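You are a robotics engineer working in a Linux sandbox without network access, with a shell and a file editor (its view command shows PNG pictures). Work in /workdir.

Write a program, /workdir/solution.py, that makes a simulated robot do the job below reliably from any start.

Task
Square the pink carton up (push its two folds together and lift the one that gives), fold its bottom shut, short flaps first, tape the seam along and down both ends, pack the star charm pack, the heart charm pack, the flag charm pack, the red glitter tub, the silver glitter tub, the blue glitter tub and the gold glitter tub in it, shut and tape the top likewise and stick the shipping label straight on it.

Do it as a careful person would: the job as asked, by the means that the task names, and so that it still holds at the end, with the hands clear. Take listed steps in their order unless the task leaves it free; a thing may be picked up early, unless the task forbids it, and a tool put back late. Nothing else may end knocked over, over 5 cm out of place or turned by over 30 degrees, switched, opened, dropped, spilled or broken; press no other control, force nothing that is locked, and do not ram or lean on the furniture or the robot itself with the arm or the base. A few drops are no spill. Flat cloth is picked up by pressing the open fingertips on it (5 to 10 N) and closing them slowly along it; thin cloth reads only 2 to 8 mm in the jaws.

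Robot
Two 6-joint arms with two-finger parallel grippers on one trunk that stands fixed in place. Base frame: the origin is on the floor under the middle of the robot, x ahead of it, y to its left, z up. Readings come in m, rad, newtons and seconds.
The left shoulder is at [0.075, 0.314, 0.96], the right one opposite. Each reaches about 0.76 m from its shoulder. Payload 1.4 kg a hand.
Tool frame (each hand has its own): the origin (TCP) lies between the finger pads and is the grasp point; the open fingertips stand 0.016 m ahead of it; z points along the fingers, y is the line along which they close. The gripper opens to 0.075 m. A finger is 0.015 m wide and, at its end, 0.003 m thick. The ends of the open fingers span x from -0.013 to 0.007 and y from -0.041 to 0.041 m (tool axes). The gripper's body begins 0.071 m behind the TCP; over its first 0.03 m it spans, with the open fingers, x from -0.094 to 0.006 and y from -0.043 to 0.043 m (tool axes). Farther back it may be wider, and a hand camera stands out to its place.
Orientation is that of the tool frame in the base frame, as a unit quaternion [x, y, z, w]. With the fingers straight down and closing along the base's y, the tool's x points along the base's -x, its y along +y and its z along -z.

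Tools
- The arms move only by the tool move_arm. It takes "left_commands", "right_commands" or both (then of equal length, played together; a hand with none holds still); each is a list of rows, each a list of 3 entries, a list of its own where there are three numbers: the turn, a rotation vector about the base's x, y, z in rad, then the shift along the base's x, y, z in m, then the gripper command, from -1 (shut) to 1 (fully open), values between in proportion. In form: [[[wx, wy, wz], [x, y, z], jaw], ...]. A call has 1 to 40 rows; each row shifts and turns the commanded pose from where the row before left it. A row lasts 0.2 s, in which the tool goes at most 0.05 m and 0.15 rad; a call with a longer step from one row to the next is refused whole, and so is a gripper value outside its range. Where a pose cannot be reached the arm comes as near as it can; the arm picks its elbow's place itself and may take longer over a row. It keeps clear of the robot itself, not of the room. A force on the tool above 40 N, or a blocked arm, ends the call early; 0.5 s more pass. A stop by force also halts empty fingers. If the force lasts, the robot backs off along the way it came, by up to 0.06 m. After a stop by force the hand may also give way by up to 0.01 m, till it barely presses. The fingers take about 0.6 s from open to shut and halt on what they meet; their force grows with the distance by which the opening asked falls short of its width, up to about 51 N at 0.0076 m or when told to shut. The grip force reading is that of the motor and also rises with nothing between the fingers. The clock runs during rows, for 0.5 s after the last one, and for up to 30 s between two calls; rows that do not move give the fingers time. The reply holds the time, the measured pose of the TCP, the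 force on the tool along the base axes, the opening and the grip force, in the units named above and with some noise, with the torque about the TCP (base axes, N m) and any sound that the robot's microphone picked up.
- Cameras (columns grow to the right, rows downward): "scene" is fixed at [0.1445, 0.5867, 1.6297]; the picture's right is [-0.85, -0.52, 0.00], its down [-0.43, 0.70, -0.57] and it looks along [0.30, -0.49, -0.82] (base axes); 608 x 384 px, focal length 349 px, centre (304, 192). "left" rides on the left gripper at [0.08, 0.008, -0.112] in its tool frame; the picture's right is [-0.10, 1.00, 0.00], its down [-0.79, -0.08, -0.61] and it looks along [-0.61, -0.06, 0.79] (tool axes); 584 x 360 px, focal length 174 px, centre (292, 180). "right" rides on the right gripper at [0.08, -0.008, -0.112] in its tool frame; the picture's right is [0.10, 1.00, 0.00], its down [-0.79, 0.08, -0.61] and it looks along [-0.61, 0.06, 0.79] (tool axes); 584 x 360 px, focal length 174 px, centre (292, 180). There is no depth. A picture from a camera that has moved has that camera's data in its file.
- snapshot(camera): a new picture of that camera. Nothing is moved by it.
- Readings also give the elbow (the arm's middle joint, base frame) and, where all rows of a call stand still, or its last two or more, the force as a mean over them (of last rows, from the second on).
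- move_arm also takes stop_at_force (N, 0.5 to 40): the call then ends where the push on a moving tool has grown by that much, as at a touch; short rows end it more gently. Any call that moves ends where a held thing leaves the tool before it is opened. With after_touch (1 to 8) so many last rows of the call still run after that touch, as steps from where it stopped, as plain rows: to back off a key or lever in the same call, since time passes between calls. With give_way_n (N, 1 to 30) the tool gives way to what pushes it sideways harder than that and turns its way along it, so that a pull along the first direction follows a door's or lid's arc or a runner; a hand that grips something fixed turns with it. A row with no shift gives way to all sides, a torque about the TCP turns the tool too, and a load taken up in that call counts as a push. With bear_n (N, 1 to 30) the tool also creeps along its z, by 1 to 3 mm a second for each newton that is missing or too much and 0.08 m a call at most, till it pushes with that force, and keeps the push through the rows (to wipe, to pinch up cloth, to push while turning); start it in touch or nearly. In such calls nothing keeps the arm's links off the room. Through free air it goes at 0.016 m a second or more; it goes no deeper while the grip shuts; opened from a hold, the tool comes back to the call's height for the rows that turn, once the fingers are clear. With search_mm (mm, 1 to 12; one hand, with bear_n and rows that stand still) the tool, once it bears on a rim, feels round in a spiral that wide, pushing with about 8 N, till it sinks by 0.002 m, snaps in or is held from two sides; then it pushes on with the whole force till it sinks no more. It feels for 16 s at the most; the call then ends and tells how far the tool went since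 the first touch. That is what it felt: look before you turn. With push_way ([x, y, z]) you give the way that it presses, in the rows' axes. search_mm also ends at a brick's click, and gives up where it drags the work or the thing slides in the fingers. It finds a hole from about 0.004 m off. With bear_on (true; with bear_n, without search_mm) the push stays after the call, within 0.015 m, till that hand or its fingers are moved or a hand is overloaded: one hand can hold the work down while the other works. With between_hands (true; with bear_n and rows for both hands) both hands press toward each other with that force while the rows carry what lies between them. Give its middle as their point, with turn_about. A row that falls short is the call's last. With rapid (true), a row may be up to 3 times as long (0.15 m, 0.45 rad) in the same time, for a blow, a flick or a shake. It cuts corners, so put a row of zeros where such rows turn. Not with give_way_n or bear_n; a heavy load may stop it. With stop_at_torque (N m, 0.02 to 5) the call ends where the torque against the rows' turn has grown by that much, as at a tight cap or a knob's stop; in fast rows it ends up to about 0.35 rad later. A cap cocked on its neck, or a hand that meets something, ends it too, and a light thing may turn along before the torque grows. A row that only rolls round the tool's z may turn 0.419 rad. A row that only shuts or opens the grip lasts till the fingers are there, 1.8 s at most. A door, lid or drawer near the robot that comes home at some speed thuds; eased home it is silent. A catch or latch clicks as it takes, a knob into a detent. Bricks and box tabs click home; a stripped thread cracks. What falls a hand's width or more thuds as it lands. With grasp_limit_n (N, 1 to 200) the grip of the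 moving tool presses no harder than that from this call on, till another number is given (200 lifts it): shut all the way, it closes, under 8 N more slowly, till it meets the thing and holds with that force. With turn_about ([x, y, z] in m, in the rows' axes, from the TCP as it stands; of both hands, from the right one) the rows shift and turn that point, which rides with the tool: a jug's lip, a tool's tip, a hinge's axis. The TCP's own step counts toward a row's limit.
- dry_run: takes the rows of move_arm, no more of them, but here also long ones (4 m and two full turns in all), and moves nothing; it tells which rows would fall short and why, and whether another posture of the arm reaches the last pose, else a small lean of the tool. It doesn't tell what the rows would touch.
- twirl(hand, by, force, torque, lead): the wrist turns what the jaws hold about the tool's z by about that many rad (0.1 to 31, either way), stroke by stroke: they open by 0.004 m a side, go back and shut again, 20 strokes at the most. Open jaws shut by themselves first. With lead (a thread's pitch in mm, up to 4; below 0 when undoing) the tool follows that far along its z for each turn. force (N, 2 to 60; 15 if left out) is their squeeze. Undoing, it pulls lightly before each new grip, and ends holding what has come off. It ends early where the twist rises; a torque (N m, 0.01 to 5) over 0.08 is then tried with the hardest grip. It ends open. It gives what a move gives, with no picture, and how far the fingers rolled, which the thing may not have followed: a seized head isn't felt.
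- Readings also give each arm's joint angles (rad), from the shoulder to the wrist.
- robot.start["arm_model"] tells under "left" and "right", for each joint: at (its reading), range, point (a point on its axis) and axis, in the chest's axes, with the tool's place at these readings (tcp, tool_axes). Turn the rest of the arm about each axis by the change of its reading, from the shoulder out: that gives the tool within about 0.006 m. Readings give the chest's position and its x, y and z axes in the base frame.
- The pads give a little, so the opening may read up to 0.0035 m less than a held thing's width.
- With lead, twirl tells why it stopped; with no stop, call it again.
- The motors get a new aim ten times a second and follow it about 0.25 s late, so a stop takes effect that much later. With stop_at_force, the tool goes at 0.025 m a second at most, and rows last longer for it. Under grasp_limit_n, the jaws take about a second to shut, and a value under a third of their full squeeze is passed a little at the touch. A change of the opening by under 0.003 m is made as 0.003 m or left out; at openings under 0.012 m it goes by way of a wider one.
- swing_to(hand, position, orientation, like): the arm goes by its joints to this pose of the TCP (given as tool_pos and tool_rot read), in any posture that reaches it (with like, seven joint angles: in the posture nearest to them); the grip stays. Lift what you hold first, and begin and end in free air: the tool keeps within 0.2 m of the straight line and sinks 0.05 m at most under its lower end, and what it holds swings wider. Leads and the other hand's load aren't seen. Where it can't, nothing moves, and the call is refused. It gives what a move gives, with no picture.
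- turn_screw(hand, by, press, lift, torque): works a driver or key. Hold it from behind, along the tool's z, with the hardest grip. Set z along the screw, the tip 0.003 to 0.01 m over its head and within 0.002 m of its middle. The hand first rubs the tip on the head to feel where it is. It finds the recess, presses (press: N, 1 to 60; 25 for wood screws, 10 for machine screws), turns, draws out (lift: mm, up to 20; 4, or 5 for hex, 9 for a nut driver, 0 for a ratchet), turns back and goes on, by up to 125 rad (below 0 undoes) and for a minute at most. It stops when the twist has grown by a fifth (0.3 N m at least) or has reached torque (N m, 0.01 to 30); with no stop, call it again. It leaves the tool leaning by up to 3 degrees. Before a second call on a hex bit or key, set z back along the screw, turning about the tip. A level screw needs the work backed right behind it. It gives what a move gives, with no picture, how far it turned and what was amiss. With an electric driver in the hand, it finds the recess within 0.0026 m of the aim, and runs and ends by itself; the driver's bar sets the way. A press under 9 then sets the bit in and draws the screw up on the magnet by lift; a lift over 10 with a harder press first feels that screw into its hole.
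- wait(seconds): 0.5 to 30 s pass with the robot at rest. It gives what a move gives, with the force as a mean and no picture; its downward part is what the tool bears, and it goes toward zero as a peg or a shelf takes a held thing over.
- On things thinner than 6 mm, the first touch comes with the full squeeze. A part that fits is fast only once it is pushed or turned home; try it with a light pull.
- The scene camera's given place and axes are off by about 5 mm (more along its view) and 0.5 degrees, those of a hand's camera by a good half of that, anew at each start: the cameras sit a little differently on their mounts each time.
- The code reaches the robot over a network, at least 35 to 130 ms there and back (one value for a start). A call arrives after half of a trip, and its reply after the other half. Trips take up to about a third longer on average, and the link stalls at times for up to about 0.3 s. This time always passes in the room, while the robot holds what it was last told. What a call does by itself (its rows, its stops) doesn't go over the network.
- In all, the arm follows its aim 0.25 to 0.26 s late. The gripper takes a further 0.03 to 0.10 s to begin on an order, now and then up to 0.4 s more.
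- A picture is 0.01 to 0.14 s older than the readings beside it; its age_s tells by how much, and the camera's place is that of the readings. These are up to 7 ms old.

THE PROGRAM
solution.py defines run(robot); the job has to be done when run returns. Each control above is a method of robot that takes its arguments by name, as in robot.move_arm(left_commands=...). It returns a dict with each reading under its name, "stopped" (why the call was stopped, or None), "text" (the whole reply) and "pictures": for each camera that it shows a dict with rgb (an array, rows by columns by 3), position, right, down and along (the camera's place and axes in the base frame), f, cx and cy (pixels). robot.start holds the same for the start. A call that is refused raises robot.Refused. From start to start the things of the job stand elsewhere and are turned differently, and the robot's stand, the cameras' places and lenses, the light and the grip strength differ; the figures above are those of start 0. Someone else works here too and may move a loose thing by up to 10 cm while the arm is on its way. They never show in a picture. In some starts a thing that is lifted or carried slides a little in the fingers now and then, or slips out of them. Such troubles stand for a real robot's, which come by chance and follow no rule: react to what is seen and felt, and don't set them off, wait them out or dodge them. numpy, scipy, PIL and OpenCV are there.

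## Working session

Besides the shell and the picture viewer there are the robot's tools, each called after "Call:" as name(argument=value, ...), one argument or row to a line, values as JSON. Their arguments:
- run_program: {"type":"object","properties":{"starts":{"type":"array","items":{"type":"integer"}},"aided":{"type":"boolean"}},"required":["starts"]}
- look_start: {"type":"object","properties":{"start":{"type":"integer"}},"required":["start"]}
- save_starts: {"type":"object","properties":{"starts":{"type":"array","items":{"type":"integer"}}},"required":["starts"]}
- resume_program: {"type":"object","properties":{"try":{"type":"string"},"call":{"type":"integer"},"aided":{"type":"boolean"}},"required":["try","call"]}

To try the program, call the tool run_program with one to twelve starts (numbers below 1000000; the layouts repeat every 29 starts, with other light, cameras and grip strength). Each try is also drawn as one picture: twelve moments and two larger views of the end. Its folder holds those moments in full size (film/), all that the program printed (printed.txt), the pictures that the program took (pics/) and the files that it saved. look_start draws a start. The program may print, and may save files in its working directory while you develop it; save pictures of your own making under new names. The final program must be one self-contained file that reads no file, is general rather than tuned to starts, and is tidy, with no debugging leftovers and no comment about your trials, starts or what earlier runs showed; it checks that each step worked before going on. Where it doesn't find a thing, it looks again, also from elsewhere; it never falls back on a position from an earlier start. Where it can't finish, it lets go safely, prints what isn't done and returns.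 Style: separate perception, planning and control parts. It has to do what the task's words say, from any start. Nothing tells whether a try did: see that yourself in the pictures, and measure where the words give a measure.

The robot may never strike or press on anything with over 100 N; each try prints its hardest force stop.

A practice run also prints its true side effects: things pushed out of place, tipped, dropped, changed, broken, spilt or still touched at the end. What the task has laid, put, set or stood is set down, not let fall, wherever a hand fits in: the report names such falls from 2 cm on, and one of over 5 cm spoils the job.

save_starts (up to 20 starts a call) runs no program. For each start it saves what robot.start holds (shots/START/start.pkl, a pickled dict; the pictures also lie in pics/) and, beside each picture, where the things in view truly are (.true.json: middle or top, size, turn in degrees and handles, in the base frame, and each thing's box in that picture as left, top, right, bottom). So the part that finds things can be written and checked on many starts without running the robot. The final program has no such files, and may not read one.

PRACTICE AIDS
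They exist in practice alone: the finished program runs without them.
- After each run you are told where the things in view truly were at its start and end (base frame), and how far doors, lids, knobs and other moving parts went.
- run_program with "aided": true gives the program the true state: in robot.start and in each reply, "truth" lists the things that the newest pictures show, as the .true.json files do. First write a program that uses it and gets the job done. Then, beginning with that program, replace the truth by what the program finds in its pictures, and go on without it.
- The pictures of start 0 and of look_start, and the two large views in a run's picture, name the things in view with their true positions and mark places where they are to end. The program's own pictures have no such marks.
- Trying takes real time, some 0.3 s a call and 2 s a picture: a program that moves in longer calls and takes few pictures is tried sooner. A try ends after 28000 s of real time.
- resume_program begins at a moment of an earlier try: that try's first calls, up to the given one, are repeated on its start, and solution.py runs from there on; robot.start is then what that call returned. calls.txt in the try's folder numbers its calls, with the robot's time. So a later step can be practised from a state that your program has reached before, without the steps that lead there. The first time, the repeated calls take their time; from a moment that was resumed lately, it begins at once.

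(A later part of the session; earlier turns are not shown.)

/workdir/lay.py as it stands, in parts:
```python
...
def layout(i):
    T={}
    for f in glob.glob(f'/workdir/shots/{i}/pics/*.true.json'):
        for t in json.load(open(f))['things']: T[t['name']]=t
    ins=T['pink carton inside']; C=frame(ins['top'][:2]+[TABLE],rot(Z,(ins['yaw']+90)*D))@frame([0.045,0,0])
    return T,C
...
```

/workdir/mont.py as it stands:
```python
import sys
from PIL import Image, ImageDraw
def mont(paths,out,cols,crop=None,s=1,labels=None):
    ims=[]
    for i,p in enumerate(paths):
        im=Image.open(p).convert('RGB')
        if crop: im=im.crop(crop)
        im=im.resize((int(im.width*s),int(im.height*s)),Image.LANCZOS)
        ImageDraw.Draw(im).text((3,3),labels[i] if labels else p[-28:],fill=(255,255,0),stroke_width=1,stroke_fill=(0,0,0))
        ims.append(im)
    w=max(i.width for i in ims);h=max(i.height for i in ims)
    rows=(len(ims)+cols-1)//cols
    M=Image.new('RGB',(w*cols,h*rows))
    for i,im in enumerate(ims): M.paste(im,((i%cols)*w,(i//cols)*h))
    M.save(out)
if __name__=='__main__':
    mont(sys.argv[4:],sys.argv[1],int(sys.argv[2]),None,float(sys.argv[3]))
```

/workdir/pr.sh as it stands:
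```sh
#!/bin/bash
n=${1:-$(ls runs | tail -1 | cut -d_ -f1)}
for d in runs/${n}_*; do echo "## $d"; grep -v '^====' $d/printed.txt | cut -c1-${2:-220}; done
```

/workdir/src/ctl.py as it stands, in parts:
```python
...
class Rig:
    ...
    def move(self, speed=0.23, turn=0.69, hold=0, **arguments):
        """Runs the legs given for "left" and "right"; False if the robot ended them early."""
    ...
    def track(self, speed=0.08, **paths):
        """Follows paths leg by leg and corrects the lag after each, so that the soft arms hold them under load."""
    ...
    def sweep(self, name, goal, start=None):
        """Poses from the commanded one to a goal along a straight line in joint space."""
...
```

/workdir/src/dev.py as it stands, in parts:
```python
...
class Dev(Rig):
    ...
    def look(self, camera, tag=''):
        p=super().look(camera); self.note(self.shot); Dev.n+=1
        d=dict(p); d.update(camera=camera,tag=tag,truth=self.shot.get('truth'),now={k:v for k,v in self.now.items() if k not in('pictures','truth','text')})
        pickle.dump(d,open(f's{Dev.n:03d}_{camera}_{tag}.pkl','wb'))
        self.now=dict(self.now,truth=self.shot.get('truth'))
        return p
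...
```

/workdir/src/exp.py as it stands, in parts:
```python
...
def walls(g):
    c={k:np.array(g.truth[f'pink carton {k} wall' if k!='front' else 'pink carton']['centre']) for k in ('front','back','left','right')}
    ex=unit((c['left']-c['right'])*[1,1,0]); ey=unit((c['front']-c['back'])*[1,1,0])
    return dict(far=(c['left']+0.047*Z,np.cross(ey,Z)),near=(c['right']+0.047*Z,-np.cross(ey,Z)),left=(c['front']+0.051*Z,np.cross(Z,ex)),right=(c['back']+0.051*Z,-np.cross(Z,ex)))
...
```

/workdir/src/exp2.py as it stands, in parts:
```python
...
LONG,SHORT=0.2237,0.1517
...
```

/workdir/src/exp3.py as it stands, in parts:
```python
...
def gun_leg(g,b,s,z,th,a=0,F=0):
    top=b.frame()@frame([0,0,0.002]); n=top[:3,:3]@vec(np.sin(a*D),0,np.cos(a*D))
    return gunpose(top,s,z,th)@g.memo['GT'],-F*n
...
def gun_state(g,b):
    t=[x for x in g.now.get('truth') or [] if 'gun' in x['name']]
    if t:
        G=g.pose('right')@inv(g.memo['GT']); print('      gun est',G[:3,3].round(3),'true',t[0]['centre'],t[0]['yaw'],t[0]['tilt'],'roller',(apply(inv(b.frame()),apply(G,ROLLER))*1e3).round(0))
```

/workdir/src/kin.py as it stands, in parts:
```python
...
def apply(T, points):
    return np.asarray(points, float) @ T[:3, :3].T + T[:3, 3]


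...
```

```bash
cd /workdir; ./pr.sh 035 300 | grep -v '^ *\.*$'; python3 mont.py v/a.png 3 1.0 runs/035_start6/pics/*.png
```

```text
## runs/035_start6
resumed True
{'c': array([ 0.3877, -0.1408]), 'yaw': -1.0, 'shear': 0.7999999999999972, 'rim': 0.917}
     {'heard': 'rip'}
[252.2] pre    l(248,-131,852) e(-4,-1,-2) F(-3,5,2) T(-2.6,-1.7,0.7,-0.1,0.0,0.0) r(336,-133,1123) e(-2,0,0) F(-1,0,-2) T(0.1,2.3,-1.2,0.3,-0.1,0.1) | C[0.388, -0.065, 0.866] y179 t90 fbf=89 ftf=7 rbf=90 rw=91
     {'the left forearm leant on something, up to 5 N': '', 'heard': 'rip, rip'}
[255.2] pushed l(331,-129,853) e(-6,1,-1) F(-6,4,1) T(-2.4,2.9,-3.9,-0.1,0.0,-0.1) r(338,-133,1123) e(0,0,0) F(4,0,0) T(0.4,1.9,-0.5,0.4,-0.2,0.0) | C[0.467, -0.069, 0.866] y178 t90 bbf=90 bw=89 fbf=89 ftf=7 rbf=90 rw=91
      gun est [ 0.382 -0.143  1.08 ] true [0.379, -0.142, 1.079] 6.0 93 roller [21. -3. 12.]
     {'the left forearm leant on something, up to 4 N': ''}
{'c': array([ 0.4654, -0.1448]), 'yaw': -2.0, 'shear': 0.7999999999999972, 'rim': 0.917}
      gun est [ 0.382 -0.142  1.08 ] true [0.378, -0.141, 1.079] 6.0 93 roller [-57.  -0.  12.]
     {'heard': 'rip'}
[259.8] q0     r(284,-131,1110) e(-3,-1,2) F(2,-3,1) T(1.1,0.8,2.6,-0.2,-0.1,0.3) | C[0.467, -0.069, 0.866] y178 t90 bbf=90 fbf=89 ftf=7 rbf=90 rw=91
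      gun est [ 0.336 -0.141  1.075] true [0.331, -0.14, 1.072] 5.0 93 roller [-78.   1.  14.]
     {'heard': 'rip'}
[261.8] q1     r(231,-129,1084) e(-2,0,2) F(2,-3,2) T(0.3,1.4,2.2,-0.0,0.0,0.4) | C[0.467, -0.069, 0.866] y178 t90 bbf=90 fbf=89 ftf=7 rbf=90 rw=91
      gun est [ 0.289 -0.138  1.061] true [0.284, -0.138, 1.056] 4.0 92 roller [-94.   1.  16.]
[263.1] q2     r(203,-127,1069) e(0,1,-4) F(0,-1,-4) T(-2.4,3.6,-3.4,-0.1,-0.2,-0.2) | C[0.47, -0.068, 0.866] y178 t90 bbf=90 fbf=89 ftf=7 rbf=90 rw=91
      gun est [ 0.261 -0.137  1.046] true [0.258, -0.137, 1.037] 2.0 92 roller [-122.   -1.    1.]
[264.2] q3     r(194,-128,1070) e(5,-1,-2) F(1,1,-4) T(-0.1,-3.8,1.1,-0.6,-0.3,-0.3) | C[0.47, -0.068, 0.866] y178 t90 bbf=90 fbf=89 ftf=7 rbf=90 rw=91
      gun est [ 0.251 -0.139  1.048] true [0.248, -0.138, 1.04] 2.0 92 roller [-130.   -5.    3.]
[265.2] q4     r(183,-127,1063) e(1,0,-1) F(0,-1,-2) T(-0.4,1.0,0.5,-1.0,-0.6,-0.2) | C[0.47, -0.068, 0.866] y178 t90 bbf=90 fbf=89 ftf=7 rbf=90 rw=91
      gun est [ 0.241 -0.138  1.044] true [0.239, -0.138, 1.035] 2.0 92 roller [-134.   -4.    3.]
[266.2] q5     r(183,-126,1051) e(0,1,-1) F(1,-2,-1) T(-2.7,6.4,-1.2,-1.0,-0.6,-0.3) | C[0.47, -0.068, 0.866] y178 t90 bbf=90 fbf=89 ftf=7 rbf=90 rw=91
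      gun est [ 0.242 -0.137  1.032] true [0.239, -0.137, 1.024] 2.0 92 roller [-134.   -2.   -8.]
[267.2] q6     r(194,-126,1040) e(1,1,-2) F(0,-2,-2) T(-4.7,5.8,-2.0,-1.0,-0.7,-0.4) | C[0.47, -0.068, 0.866] y178 t90 bbf=90 fbf=89 ftf=7 rbf=90 rw=91
      gun est [ 0.252 -0.137  1.021] true [0.25, -0.137, 1.013] 2.0 92 roller [-124.   -2.  -20.]
[268.4] q7     r(196,-127,1027) e(2,0,0) F(-2,-1,-2) T(-2.8,5.4,-1.0,-1.0,-0.7,-0.4) | C[0.47, -0.068, 0.866] y178 t90 bbf=90 fbf=89 ftf=7 rbf=90 rw=91
      gun est [ 0.254 -0.138  1.008] true [0.25, -0.137, 1.0] 2.0 92 roller [-121.   -4.  -33.]
[269.4] q8     r(196,-129,1012) e(3,-1,0) F(-1,0,-2) T(1.3,5.8,1.8,-1.5,-0.6,-0.3) | C[0.47, -0.068, 0.866] y178 t90 bbf=90 fbf=89 ftf=7 rbf=90 rw=91
      gun est [ 0.254 -0.14   0.992] true [0.25, -0.139, 0.985] 2.0 92 roller [-123.   -6.  -49.]
UNREACHABLE right [ 0.191 -0.125  1.001] [ 0.02 -0.81  3.06 -0.24  0.32  1.63] -0.01
[270.4] q9     r(196,-129,998) e(3,-2,1) F(-1,0,-2) T(4.0,5.2,7.4,-2.2,-0.5,0.1) | C[0.47, -0.068, 0.866] y178 t90 bbf=90 fbf=89 ftf=7 rbf=90 rw=91
      gun est [ 0.255 -0.14   0.979] true [0.25, -0.139, 0.971] 2.0 91 roller [-122.   -6.  -63.]
```

View /workdir/v/a.png

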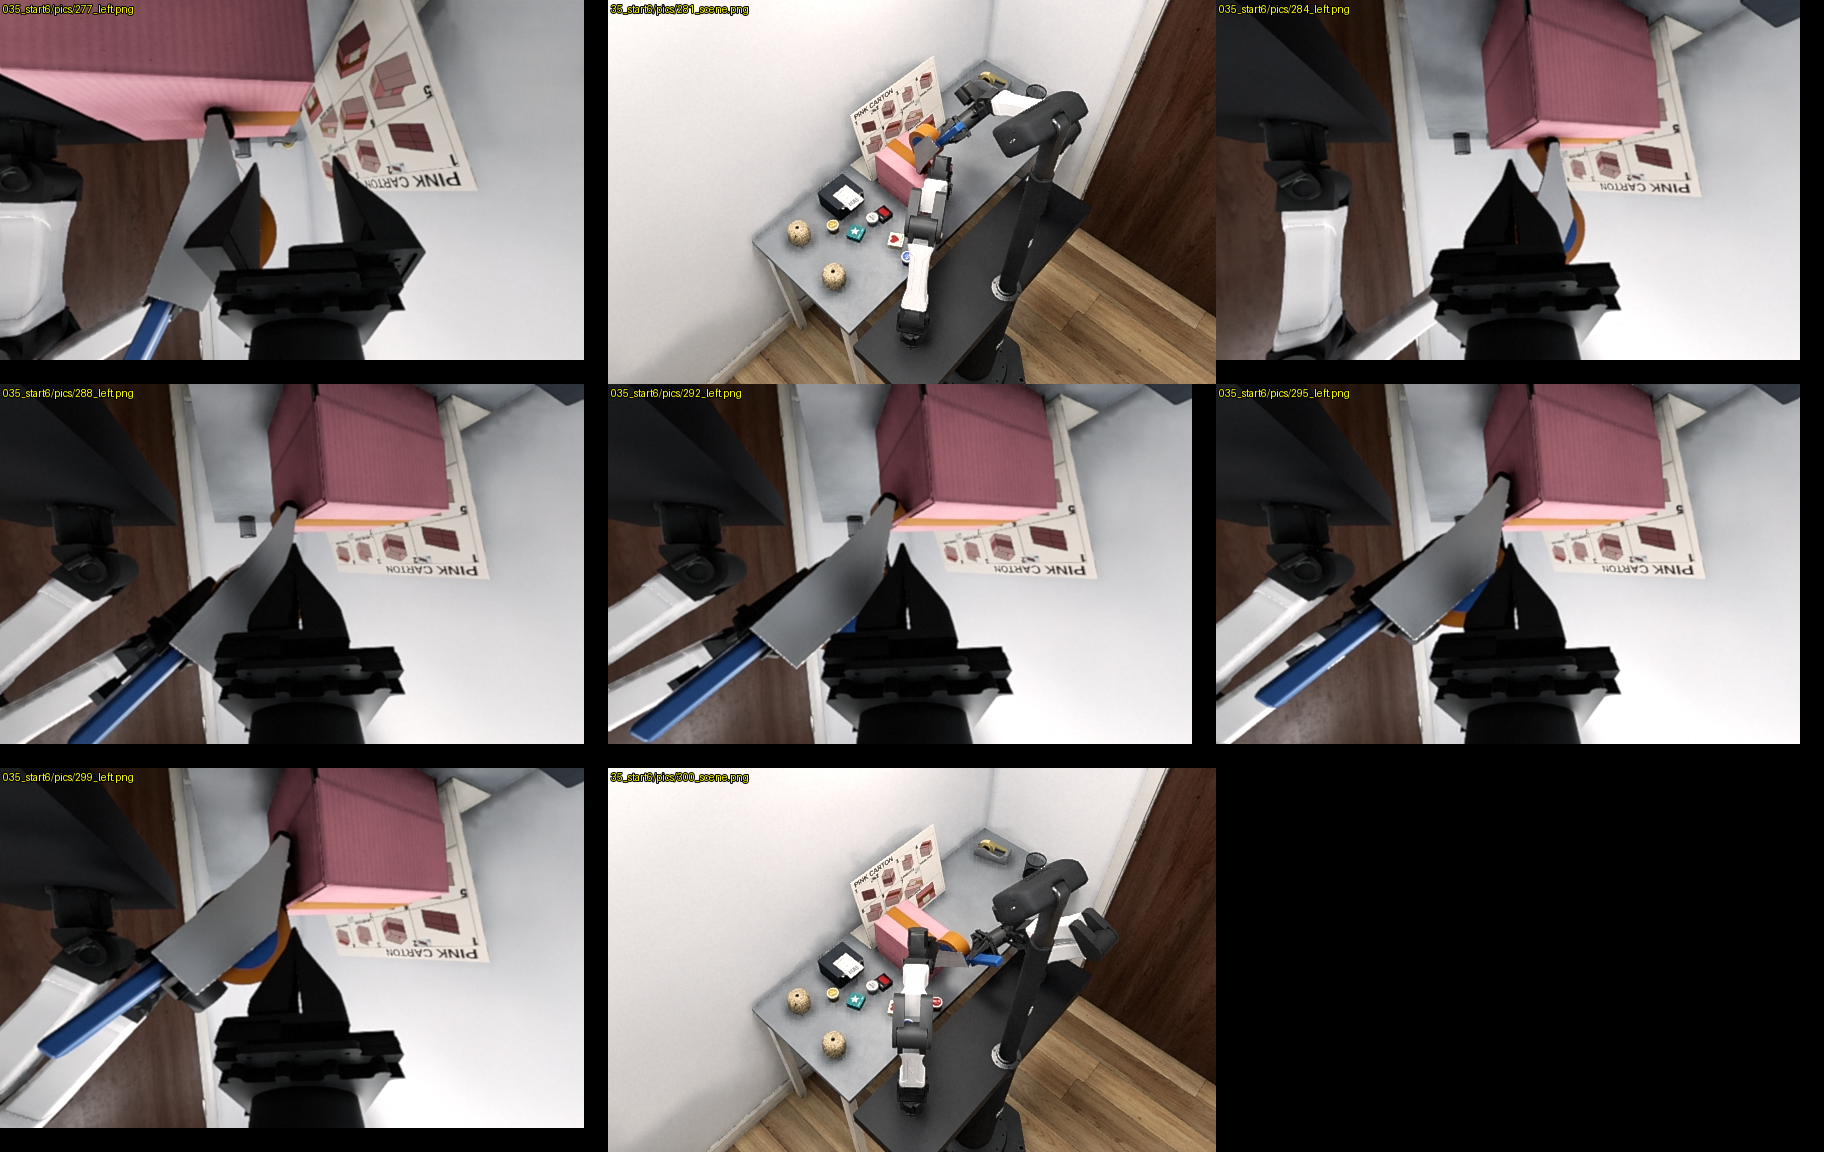

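```bash
cd /workdir; grep -n "268.4\|269.4\|267.2" runs/035_start6/calls.txt
cat > solution.py <<'E'
import sys; sys.path.insert(0,'/workdir/src')
from exp3 import *
def run(robot):
    g=Dev(robot); b=g.memo['b']
    e=LONG/2+0.002; r=0.01
    g.move(left=[1]+g.sweep('left',eye([0.36,-0.14,0.86],0.27,yaw=-48,pitch=52))); g.look('left')
    def go(tag,s,z,th,F=0,look=False):
        g.track(right=[gun_leg(g,b,s,z,th,-90,F=F)],speed=0.04); g.hands['right'].trim*=0.5
        if look: g.look('left')
        g.log(tag,['right']); gun_state(g,b)
    go('away',-e-0.035,-0.03,38,look=True)
    go('up',-e-0.016,-0.008,34)
    for i,z in enumerate((-0.012,-0.025,-0.038,-0.05)): go(f'q{i}',-e-r+0.006*(i+1),z,34,1,i in(1,3))
    for th in (42,50,58,66): go(f'th{th}',-e-r+0.024,-0.05,th,1,th in(50,66))
    go('away',-e-0.03,-0.05,60,look=True)
    go('away',-e-0.04,0.03,60,look=True)
    pad()
E
python3 fk.py 035_start6 268.4
```

```text
244:244 267.2 s move_arm
245:245 268.4 s move_arm
247:247 269.4 s move_arm
resumed True time 287 0 warnings
```

Call:
resume_program(
  try="035_start6",
  call=245,
  aided=true,
)

```text
start 6: the program ran to its end; ended at 288 s after 21 calls; force stops 0; side effects: parcel gun is still touched; picture: runs/036_start6/film.png
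truly, at the start (base frame, m): pink carton middle [0.425, -0.185, 0.742], turned -90.0 degrees; star charm pack middle [0.478, 0.131, 0.753], turned -69.0 degrees; pink carton inside top [0.38, -0.185, 0.818], turned -90.0 degrees; heart charm pack middle [0.355, 0.06, 0.753], turned -59.0 degrees; flag charm pack middle [0.457, -0.022, 0.753], turned -179.0 degrees; red glitter tub middle [0.265, -0.044, 0.758], turned -135.0 degrees; silver glitter tub middle [0.473, 0.048, 0.758], turned -3.0 degrees; blue glitter tub middle [0.278, 0.086, 0.758], turned 88.0 degrees; gold glitter tub middle [0.552, 0.169, 0.758], turned 70.0 degrees; shipping label middle [0.573, 0.07, 0.815], turned -90.0 degrees; pink carton left bottom flap middle [0.34, -0.15, 0.748], turned to 0.0 degrees (shut 90.0, open 0.0); pink carton front bottom flap middle [0.336, -0.185, 0.742], turned to 0.0 degrees (shut 90.0, open 0.0); pink carton left wall middle [0.425, -0.15, 0.748], turned to 2.0 degrees (shut 90.0, open 0.0); pink carton back bottom flap middle [0.336, -0.335, 0.751], turned to 0.0 degrees (shut 90.0, open 0.0); pink carton left top flap middle [0.51, -0.15, 0.748], turned to 0.0 degrees (shut 90.0, open 0.0); pink carton back wall middle [0.425, -0.335, 0.751], turned to 178.0 degrees (shut 90.0, open 0.0)
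truly, at the end (base frame, m): pink carton middle [0.499, -0.068, 0.866], turned 178.0 degrees; star charm pack middle [0.478, 0.131, 0.753], turned -69.0 degrees; pink carton inside top [0.497, -0.145, 0.911], turned 178.0 degrees; heart charm pack middle [0.355, 0.06, 0.753], turned -59.0 degrees; flag charm pack middle [0.465, 0.011, 0.753], turned 174.0 degrees; red glitter tub middle [0.265, -0.044, 0.758], turned -135.0 degrees; silver glitter tub middle [0.474, 0.056, 0.758], turned -2.0 degrees; gold glitter tub middle [0.552, 0.169, 0.758], turned 70.0 degrees; shipping label middle [0.573, 0.07, 0.815], turned -90.0 degrees; blue tape gun middle [0.282, -0.138, 1.093], turned 5.0 degrees; pink carton right wall middle [0.386, -0.142, 0.866], turned to 90.8 degrees (shut 90.0, open 0.0); pink carton right bottom flap middle [0.424, -0.142, 0.913], turned to 89.7 degrees (shut 90.0, open 0.0); pink carton right top flap middle [0.386, -0.142, 0.781], turned to 0.1 degrees (shut 90.0, open 0.0); pink carton front bottom flap middle [0.498, -0.106, 0.917], turned to 89.2 degrees (shut 90.0, open 0.0); pink carton back bottom flap middle [0.498, -0.184, 0.917], turned to 89.8 degrees (shut 90.0, open 0.0); pink carton front top flap middle [0.499, -0.073, 0.778], turned to 7.2 degrees (shut 90.0, open 0.0)
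truly, parts that move: pink carton left bottom flap turns from 90 (shut) to 0 (open) degrees: 0 at the start, 0 to 89.7 on the way, 89.7 at the end; pink carton front bottom flap turns from 90 (shut) to 0 (open) degrees: 0 at the start, 0 to 89.3 on the way, 89.2 at the end; pink carton left wall turns from 90 (shut) to 0 (open) degrees: 2 at the start, 2 to 90.8 on the way, 90.8 at the end; pink carton back bottom flap turns from 90 (shut) to 0 (open) degrees: 0 at the start, 0 to 90 on the way, 89.8 at the end; pink carton left top flap turns from 90 (shut) to 0 (open) degrees: 0 at the start, 0 to 0 on the way, 0 at the end; pink carton back wall turns from 90 (shut) to 0 (open) degrees: 178 at the start, 89.2 to 178 on the way, 89.2 at the end; pink carton right bottom flap turns from 90 (shut) to 0 (open) degrees: 89.7 at the start, 89.7 to 89.7 on the way, 89.7 at the end; pink carton front top flap turns from 90 (shut) to 0 (open) degrees: 6.8 at the start, 6.7 to 7.4 on the way, 7.2 at the end
                                                                                                                                                                                                                                                                                                                                                                                                                                                                                                                                                                                                                                                                                                                                                                                                                                                                                                                                                                                                                                                                                                                                                                                                                                                                                                                                                                                                                                      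                                                                                                                                                                                                                                                                                                                                                                                                                                                                                                                                                                                                                                                                                                                                                                                                                                                                                                                                                                                                                                                                                                                                                            .
```

```bash
cd /workdir; ./pr.sh 036 300 | grep -v '^ *\.*$'; python3 mont.py v/a.png 3 1.0 runs/036_start6/pics/*.png
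```

```text
## runs/036_start6
resumed True
[271.5] away   r(181,-126,1041) e(2,1,-2) F(0,1,-8) T(-3.7,3.4,-5.2,-0.1,-0.8,-0.3) | C[0.47, -0.068, 0.866] y178 t90 bbf=90 fbf=89 rbf=90 rw=91
      gun est [ 0.238 -0.137  1.018] true [0.236, -0.137, 1.009] 3.0 92 roller [-144.   -1.  -26.]
[272.6] up     r(188,-128,1051) e(1,-1,-3) F(-2,3,-6) T(0.1,3.2,-3.7,-0.9,-0.6,-0.3) | C[0.47, -0.068, 0.866] y178 t90 bbf=90 fbf=89 rbf=90 rw=91
      gun est [ 0.246 -0.139  1.029] true [0.243, -0.138, 1.021] 2.0 92 roller [-135.   -4.  -15.]
[273.6] q0     r(200,-128,1049) e(1,0,-2) F(-1,1,-5) T(-0.4,1.7,-1.9,-1.2,-0.5,-0.3) | C[0.471, -0.068, 0.866] y178 t90 bbf=90 fbf=89 rbf=90 rw=91
      gun est [ 0.259 -0.138  1.029] true [0.255, -0.138, 1.021] 2.0 92 roller [-118.   -2.  -12.]
[274.6] q1     r(207,-128,1038) e(2,-1,1) F(-1,0,-2) T(0.7,-0.0,3.0,-1.5,-0.5,-0.1) | C[0.477, -0.068, 0.866] y178 t90 bbf=90 fbf=89 ftf=7 rbf=90 rw=91
      gun est [ 0.266 -0.139  1.018] true [0.262, -0.138, 1.011] 2.0 92 roller [-111.   -3.  -24.]
[275.6] q2     r(213,-128,1023) e(1,0,-1) F(0,-1,-2) T(0.1,-0.5,2.5,-1.5,-0.5,-0.1) | C[0.482, -0.068, 0.866] y178 t90 bbf=90 fbf=89 ftf=7 rbf=90 rw=91
      gun est [ 0.271 -0.139  1.003] true [0.266, -0.138, 0.996] 2.0 92 roller [-106.   -2.  -38.]
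[276.6] q3     r(217,-128,1010) e(0,0,-2) F(-1,-2,-2) T(-1.1,0.9,-0.2,-1.3,-0.5,-0.1) | C[0.488, -0.068, 0.866] y178 t90 bbf=90 fbf=89 ftf=7 rbf=90 rw=91
      gun est [ 0.276 -0.138  0.99 ] true [0.271, -0.138, 0.985] 2.0 92 roller [-101.   -2.  -51.]
[278.1] th42   r(240,-129,1032) e(2,0,1) F(-3,2,-6) T(-1.2,2.0,-1.9,-0.5,-0.5,-0.3) | C[0.492, -0.07, 0.866] y179 t90 bbf=90 fbf=89 rbf=90 rw=91
      gun est [ 0.297 -0.139  1.007] true [0.291, -0.138, 1.001] 3.0 92 roller [-93.  -2. -43.]
[279.5] th50   r(264,-129,1047) e(2,1,0) F(-2,2,-5) T(-2.5,1.3,-4.4,0.1,-0.6,-0.4) | C[0.492, -0.07, 0.866] y179 t90 bbf=90 fbf=89 rbf=90 rw=91
      gun est [ 0.316 -0.139  1.013] true [0.31, -0.138, 1.008] 4.0 93 roller [-94.  -0. -46.]
     {'heard': 'snap'}
[281.1] th58   r(290,-131,1061) e(2,-1,0) F(-3,2,-6) T(-0.4,1.7,-1.9,-0.3,-0.7,-0.4) | C[0.493, -0.07, 0.866] y179 t90 bbf=90 fbf=89 rbf=90 rw=91
      gun est [ 0.336 -0.142  1.019] true [0.33, -0.139, 1.016] 4.0 93 roller [-97.  -3. -47.]
[282.6] th66   r(316,-130,1069) e(0,1,0) F(1,-1,-3) T(-1.8,0.8,-1.0,-0.4,-0.7,-0.3) | C[0.499, -0.068, 0.866] y178 t90 bbf=90 fbf=89 rbf=90 rw=91
      gun est [ 0.356 -0.14   1.022] true [0.351, -0.139, 1.02] 7.0 93 roller [-98.  -0. -47.]
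[285.0] away   r(254,-129,1063) e(3,0,0) F(3,0,-4) T(-0.7,-2.2,1.2,-0.3,-0.7,-0.3) | C[0.499, -0.068, 0.866] y178 t90 bbf=90 fbf=89 rbf=90 rw=91
      gun est [ 0.297 -0.139  1.019] true [0.293, -0.138, 1.014] 5.0 93 roller [-144.   -1.  -49.]
[288.2] away   r(241,-129,1142) e(0,0,-1) F(-3,2,-7) T(-0.0,1.0,-2.5,-0.2,-0.7,-0.3) | C[0.499, -0.068, 0.866] y178 t90 bbf=90 fbf=89 rbf=90 rw=91
      gun est [ 0.286 -0.139  1.098] true [0.282, -0.138, 1.093] 5.0 93 roller [-153.   -1.   31.]
```

View /workdir/v/a.png

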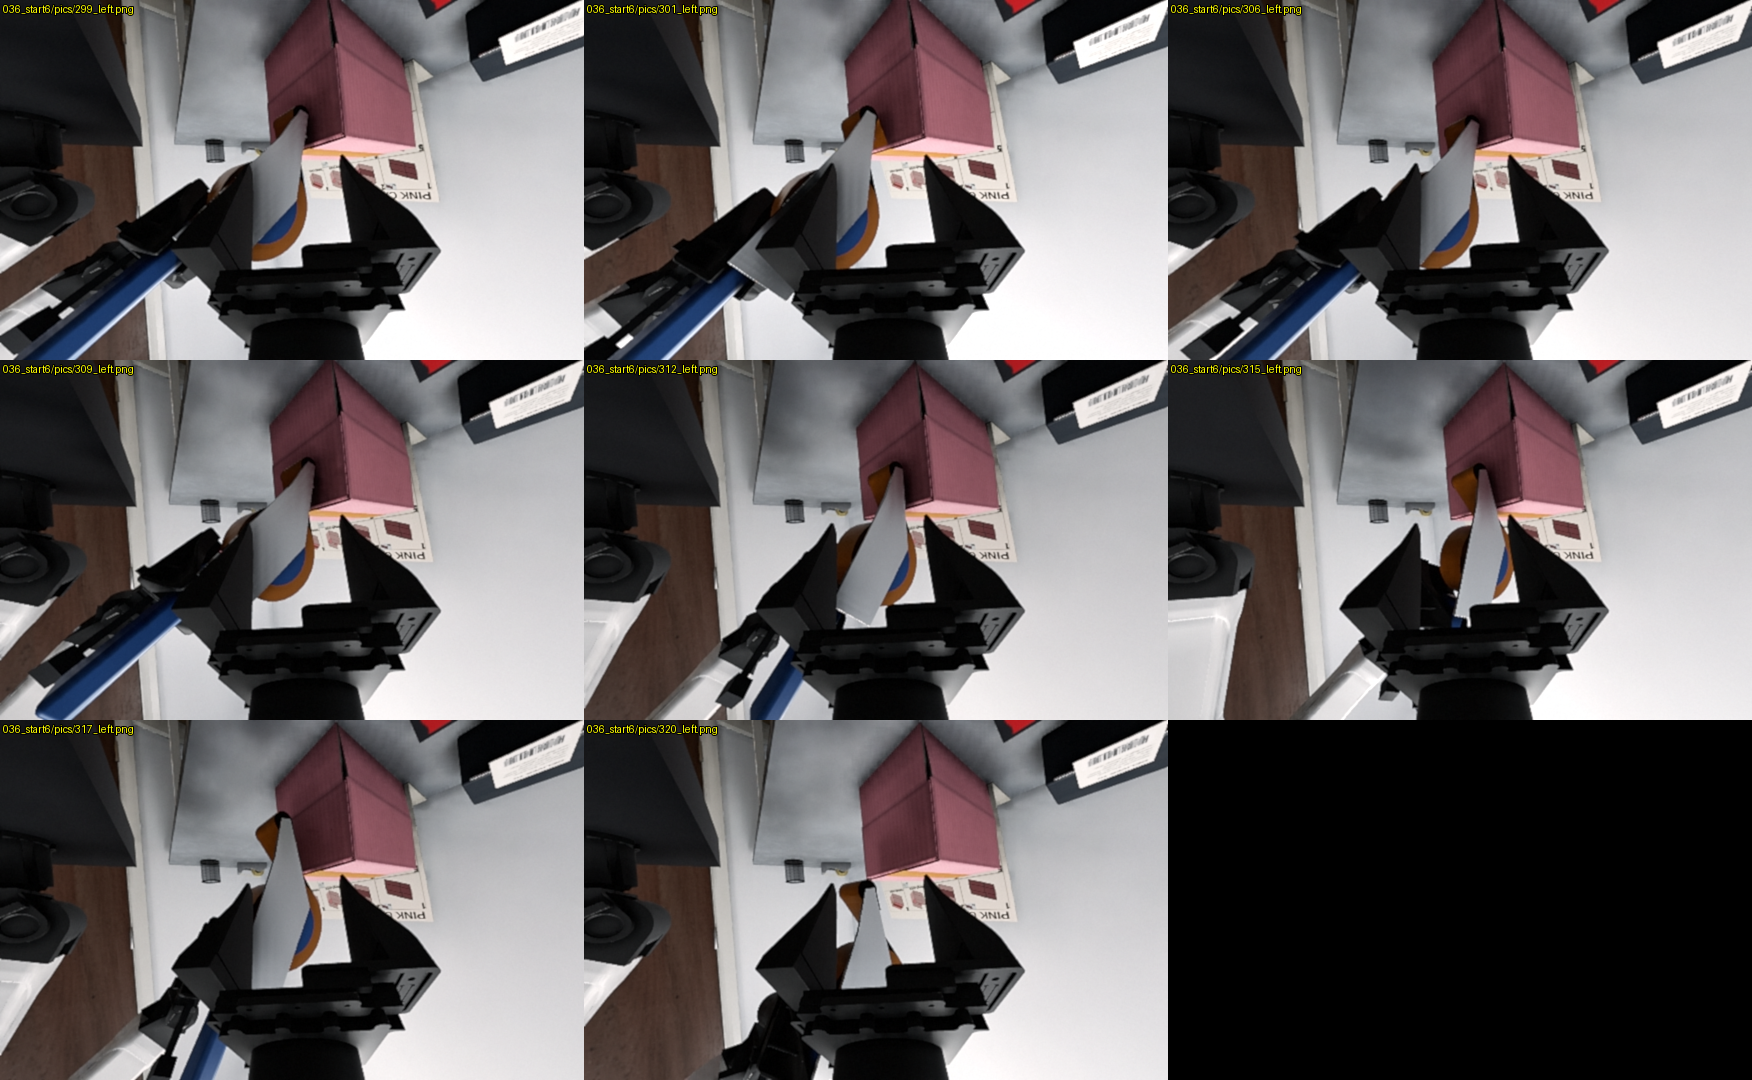

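```bash
cd /workdir
python3 -c "
from mont import mont
mont(['runs/036_start6/pics/301_left.png','runs/036_start6/pics/317_left.png','runs/036_start6/pics/320_left.png','runs/035_start6/pics/288_left.png'],'v/a.png',2,(220,60,420,200),4)"
```

```text
(no output)
```

View /workdir/v/a.png

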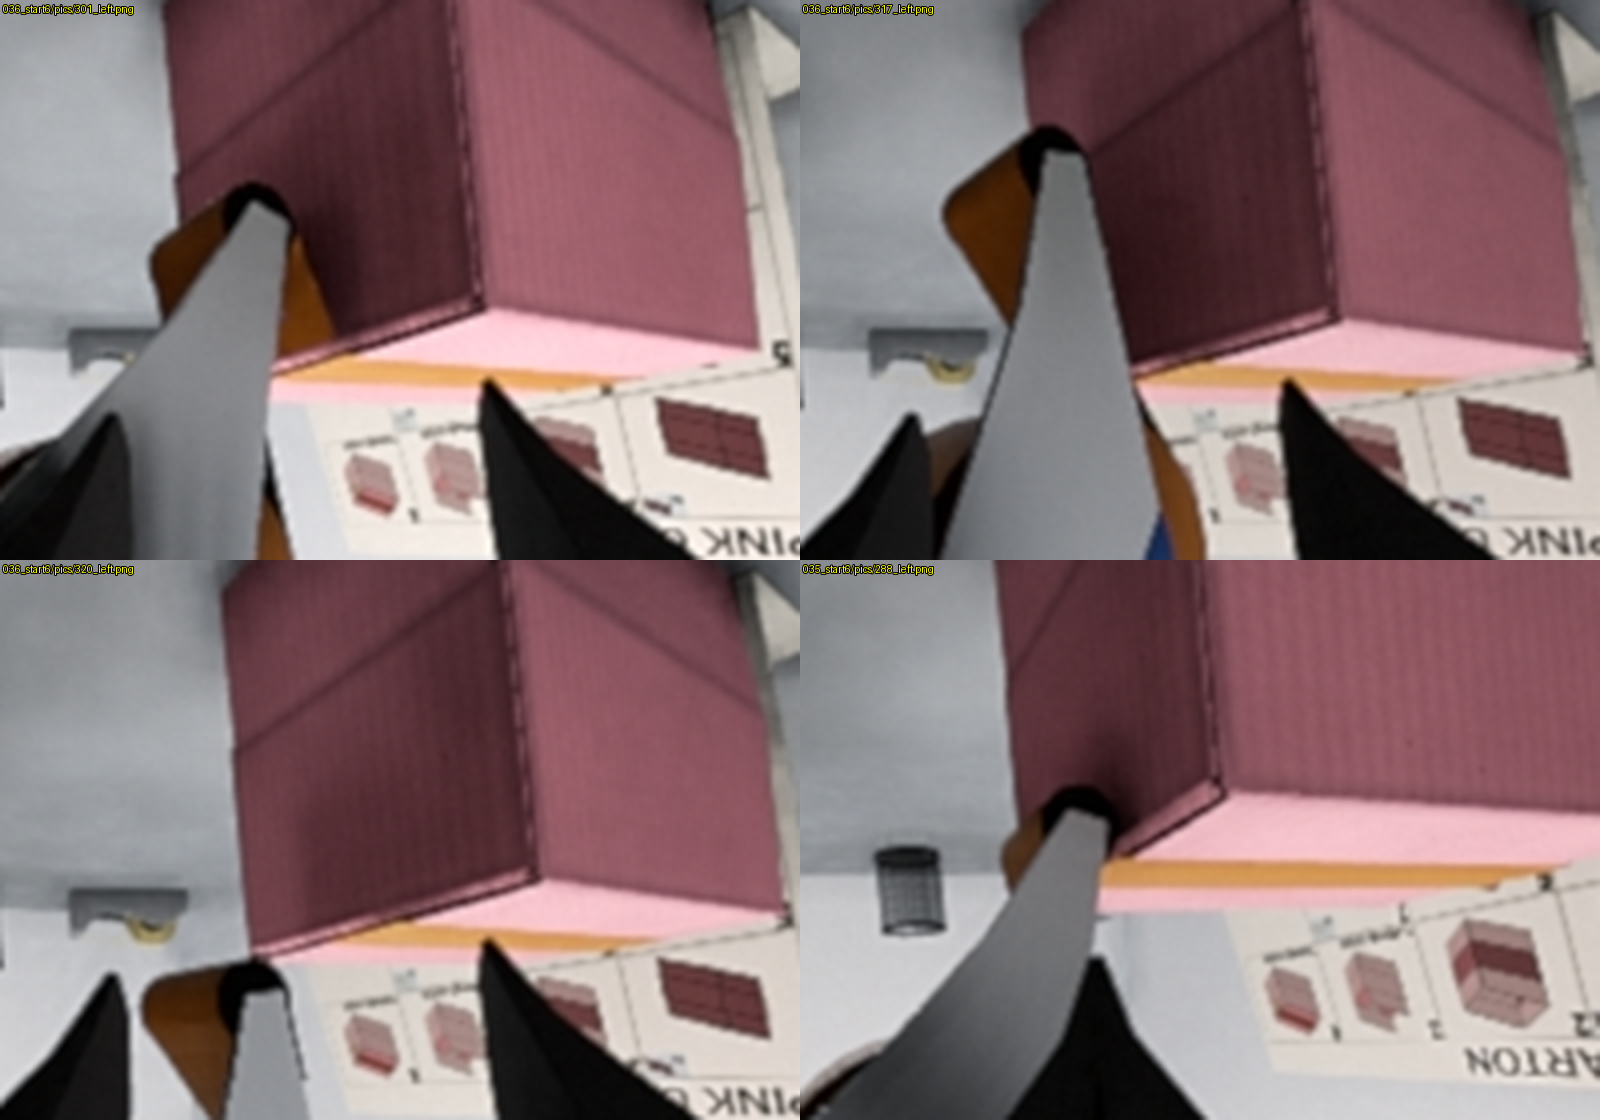

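```bash
cd /workdir; cat lay.py rect.py vk.py; python3 - <<'E'
import sys; sys.path.insert(0,'src')
from lay import *
for i in range(29):
    T,C=layout(i); yaw=np.degrees(np.arctan2(C[1,0],C[0,0]))
    g=T.get('blue tape gun'); l=T.get('shipping label')
    it=[apply(inv(C),t['centre'])[:2] for k,t in T.items() if k.endswith(('pack','tub'))]
    it=np.array(it)
    print(i,C[:2,3].round(3),round(yaw),'gun',g and (apply(inv(C),g['centre'])[:2].round(2),g['yaw']),'label',l and (l['centre'][:2],apply(inv(C),l['centre'])[:2].round(2),l['yaw']),len(it),it.min(0).round(2),it.max(0).round(2))
E
```

```text
import sys,json,glob; sys.path.insert(0,'/workdir/src')
from dev import *
def layout(i):
    T={}
    for f in glob.glob(f'/workdir/shots/{i}/pics/*.true.json'):
        for t in json.load(open(f))['things']: T[t['name']]=t
    ins=T['pink carton inside']; C=frame(ins['top'][:2]+[TABLE],rot(Z,(ins['yaw']+90)*D))@frame([0.045,0,0])
    return T,C
if __name__=='__main__':
  for i in range(29):
    T,C=layout(i)
    it=sorted([tuple(np.round(apply(inv(C),t['centre'])[:2]*1e3).astype(int)-[0,110]) for k,t in T.items() if 'tub' in k or 'pack' in k],key=lambda p:p[1])
    al=np.array([t['centre'] for k,t in T.items() if 'tub' in k or 'pack' in k])
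    print(i,np.round(C[:2,3],3),T['pink carton inside']['yaw']+90,'near',[(int(a),int(b)) for a,b in it[:3]],'items x',al[:,0].min(),al[:,0].max(),'y',al[:,1].min(),al[:,1].max(),'reach %.2f'%np.hypot(al[:,0]-.06,al[:,1]-.3).max())
import sys,glob; sys.path.insert(0,'/workdir/src')
from dev import *; from vis import *
from PIL import Image,ImageDraw
def load(path,lay):
    d=pickle.load(open(path,'rb')); n=d['now']; P={};R={}
    for h,o in zip(HANDS,OFF[lay]):
        R[h]=frame(n[h+'_tool_pos'],Rotation.from_quat(n[h+'_tool_rot']).as_matrix()); a=ARMS[h]; q=a.solve(R[h])[0]
        P[h]=a.pose(q+np.array(o)*D)@inv(a.pose(q))@R[h]
    v=View(d); c=d['camera']
    if c!='scene': v.pose=P[c]@inv(R[c])@v.given
    return v,P,d
def rectify(v,W,z,xr,yr,res=0.0004,gain=1):
    xs=np.arange(*xr,res); ys=np.arange(yr[1],yr[0],-res); gx,gy=np.meshgrid(xs,ys)
    im=sample(v.rgb,v.project(apply(W,np.dstack([gx,gy,gx*0+z]))))
    im=Image.fromarray((255*(np.clip(im,0,255)/255)**gain).astype(np.uint8)); dr=ImageDraw.Draw(im)
    for x in np.arange(np.ceil(xr[0]/0.02)*0.02,xr[1],0.02):
        for y in np.arange(np.ceil(yr[0]/0.02)*0.02,yr[1],0.02):
            u,w=(x-xr[0])/res,(yr[1]-y)/res; dr.ellipse([u-1,w-1,u+1,w+1],fill=(0,255,0))
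        dr.text(((x-xr[0])/res,2),'%d'%round(x*1e3),fill=(0,255,0))
    for y in np.arange(np.ceil(yr[0]/0.02)*0.02,yr[1],0.02): dr.text((2,(yr[1]-y)/res),'%d'%round(y*1e3),fill=(0,255,0))
    return im
def stack(ims,out):
    M=Image.new('RGB',(max(i.width for i in ims),sum(i.height for i in ims))); y=0
    for i in ims: M.paste(i,(0,y)); y+=i.height
    M.save(out)
import sys; sys.path.insert(0,'/workdir/src')
from dev import *
def solve(hand,T):
    a=ARMS[hand]; R=T[...,:3,:3]; w=T[...,:3,3]-R@a.TCP-a.base
    hd=np.arctan2(w[...,1],w[...,0]); c,s=np.cos(hd),np.sin(hd)
    N=R@a.AHEAD.T
    M0=c[...,None]*N[...,0,:]+s[...,None]*N[...,1,:]; M1=-s[...,None]*N[...,0,:]+c[...,None]*N[...,1,:]; M2=N[...,2,:]
    p=np.arctan2(-M2[...,0],M0[...,0]); yaw=np.arcsin(np.clip(M1[...,0],-1,1)); roll=np.arctan2(-M1[...,2],M1[...,1])
    p=np.where(p<-np.pi/2,p+2*np.pi,p)
    rr=np.hypot(w[...,0],w[...,1]); r=rr-0.02-a.WRIST*np.cos(p); h=w[...,2]+a.WRIST*np.sin(p)
    cs=(r*r+h*h-a.UPPER**2-a.FORE**2)/(2*a.UPPER*a.FORE); b=np.arccos(np.clip(cs,-1,1))
    q2=np.arctan2(r,h)-np.arctan2(a.FORE*np.sin(b),a.UPPER+a.FORE*np.cos(b)); q3=b+a.FORE_TILT
    q=np.stack([a.sign*hd,q2,q3,p-q2-q3+np.pi/2,np.pi/2-a.sign*yaw,a.sign*roll],-1)
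    room=np.minimum(np.minimum((q-a.LOW).min(-1),(a.HIGH-q).min(-1)),b-0.1)
    return q,np.where(cs<1,room,-0.1-(cs-1)),rr
0 [ 0.515 -0.09 ] -5 gun None label ([0.621, 0.141], array([0.09, 0.24]), -70.0) 7 [-0.14  0.17] [0.08 0.38]
1 [ 0.525 -0.235] 0 gun None label ([0.673, 0.02], array([0.15, 0.26]), -90.0) 7 [-0.14  0.17] [0.1  0.39]
2 [ 0.425 -0.185] 0 gun None label ([0.573, 0.07], array([0.15, 0.26]), -90.0) 7 [-0.15  0.14] [0.11 0.36]
3 [ 0.437 -0.142] -1 gun None label ([0.554, 0.112], array([0.11, 0.26]), -88.0) 7 [-0.14  0.16] [0.03 0.4 ]
4 [ 0.457 -0.23 ] -19 gun None label ([0.589, 0.011], array([0.05, 0.27]), -97.0) 7 [-0.23  0.  ] [-0.02  0.34]
5 [ 0.504 -0.208] 11 gun None label ([0.683, 0.137], array([0.24, 0.3 ]), -102.0) 7 [-0.12  0.15] [0.17 0.4 ]
6 [ 0.425 -0.185] 0 gun None label ([0.573, 0.07], array([0.15, 0.26]), -90.0) 7 [-0.16  0.14] [0.13 0.35]
7 [ 0.336 -0.263] 15 gun None label ([0.571, 0.065], array([0.31, 0.26]), -90.0) 7 [0.06 0.06] [0.29 0.42]
8 [ 0.485 -0.244] 7 gun None label ([0.744, 0.068], array([0.3 , 0.28]), -92.0) 7 [-0.01  0.13] [0.21 0.46]
9 [ 0.495 -0.134] 3 gun None label ([0.647, 0.134], array([0.17, 0.26]), -93.0) 7 [-0.11  0.16] [0.09 0.36]
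10 [ 0.525 -0.135] 0 gun None label ([0.673, 0.12], array([0.15, 0.26]), -90.0) 7 [-0.14  0.18] [0.14 0.36]
11 [ 0.478 -0.187] 4 gun None label ([0.627, 0.01], array([0.16, 0.19]), -66.0) 7 [-0.11  0.18] [0.16 0.38]
12 [ 0.443 -0.226] 3 gun None label ([0.623, 0.07], array([0.2 , 0.29]), -90.0) 7 [-0.12  0.2 ] [0.12 0.46]
13 [ 0.534 -0.14 ] 0 gun None label ([0.732, 0.116], array([0.2 , 0.26]), -70.0) 7 [-0.08  0.17] [0.1  0.46]
14 [ 0.548 -0.272] -13 gun None label ([0.695, 0.023], array([0.08, 0.32]), -92.0) 7 [-0.21  0.19] [0.02 0.41]
15 [ 0.444 -0.239] 2 gun None label ([0.691, 0.058], array([0.26, 0.29]), -104.0) 7 [-0.05  0.17] [0.17 0.36]
16 [ 0.552 -0.21 ] -9 gun None label ([0.684, 0.074], array([0.09, 0.3 ]), -95.0) 7 [-0.24  0.07] [0.02 0.42]
17 [ 0.45  -0.149] 13 gun None label ([0.635, 0.082], array([0.23, 0.18]), -95.0) 7 [-0.07  0.18] [0.2  0.39]
18 [ 0.405 -0.113] 3 gun None label ([0.642, 0.135], array([0.25, 0.23]), -107.0) 7 [-0.05  0.17] [0.22 0.37]
19 [ 0.522 -0.22 ] 7 gun None label ([0.685, 0.062], array([0.2 , 0.26]), -101.0) 7 [-0.15  0.11] [0.12 0.34]
20 [ 0.536 -0.273] 3 gun None label ([0.689, -0.021], array([0.17, 0.24]), -96.0) 7 [-0.11  0.19] [0.2  0.48]
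21 [ 0.495 -0.222] 6 gun None label ([0.721, 0.043], array([0.25, 0.24]), -101.0) 7 [-0.04  0.16] [0.19 0.41]
22 [ 0.498 -0.149] 0 gun None label ([0.667, 0.192], array([0.17, 0.34]), -96.0) 7 [-0.15  0.15] [0.08 0.38]
23 [ 0.528 -0.268] 4 gun None label ([0.681, -0.002], array([0.17, 0.25]), -94.0) 7 [-0.1   0.23] [0.2  0.45]
24 [ 0.504 -0.235] -2 gun None label ([0.723, 0.02], array([0.21, 0.26]), -90.0) 7 [-0.04  0.14] [0.18 0.44]
25 [ 0.432 -0.277] -7 gun None label ([0.614, -0.031], array([0.15, 0.27]), -88.0) 7 [-0.18  0.16] [0.07 0.42]
26 [ 0.423 -0.237] -5 gun None label ([0.64, 0.049], array([0.19, 0.3 ]), -95.0) 7 [-0.12  0.16] [0.09 0.41]
27 [ 0.51  -0.171] 0 gun None label ([0.745, 0.026], array([0.24, 0.2 ]), -80.0) 7 [-0.06  0.16] [0.17 0.42]
28 [ 0.401 -0.202] 17 gun None label ([0.634, 0.146], array([0.32, 0.26]), -87.0) 7 [0.02 0.18] [0.24 0.37]
```

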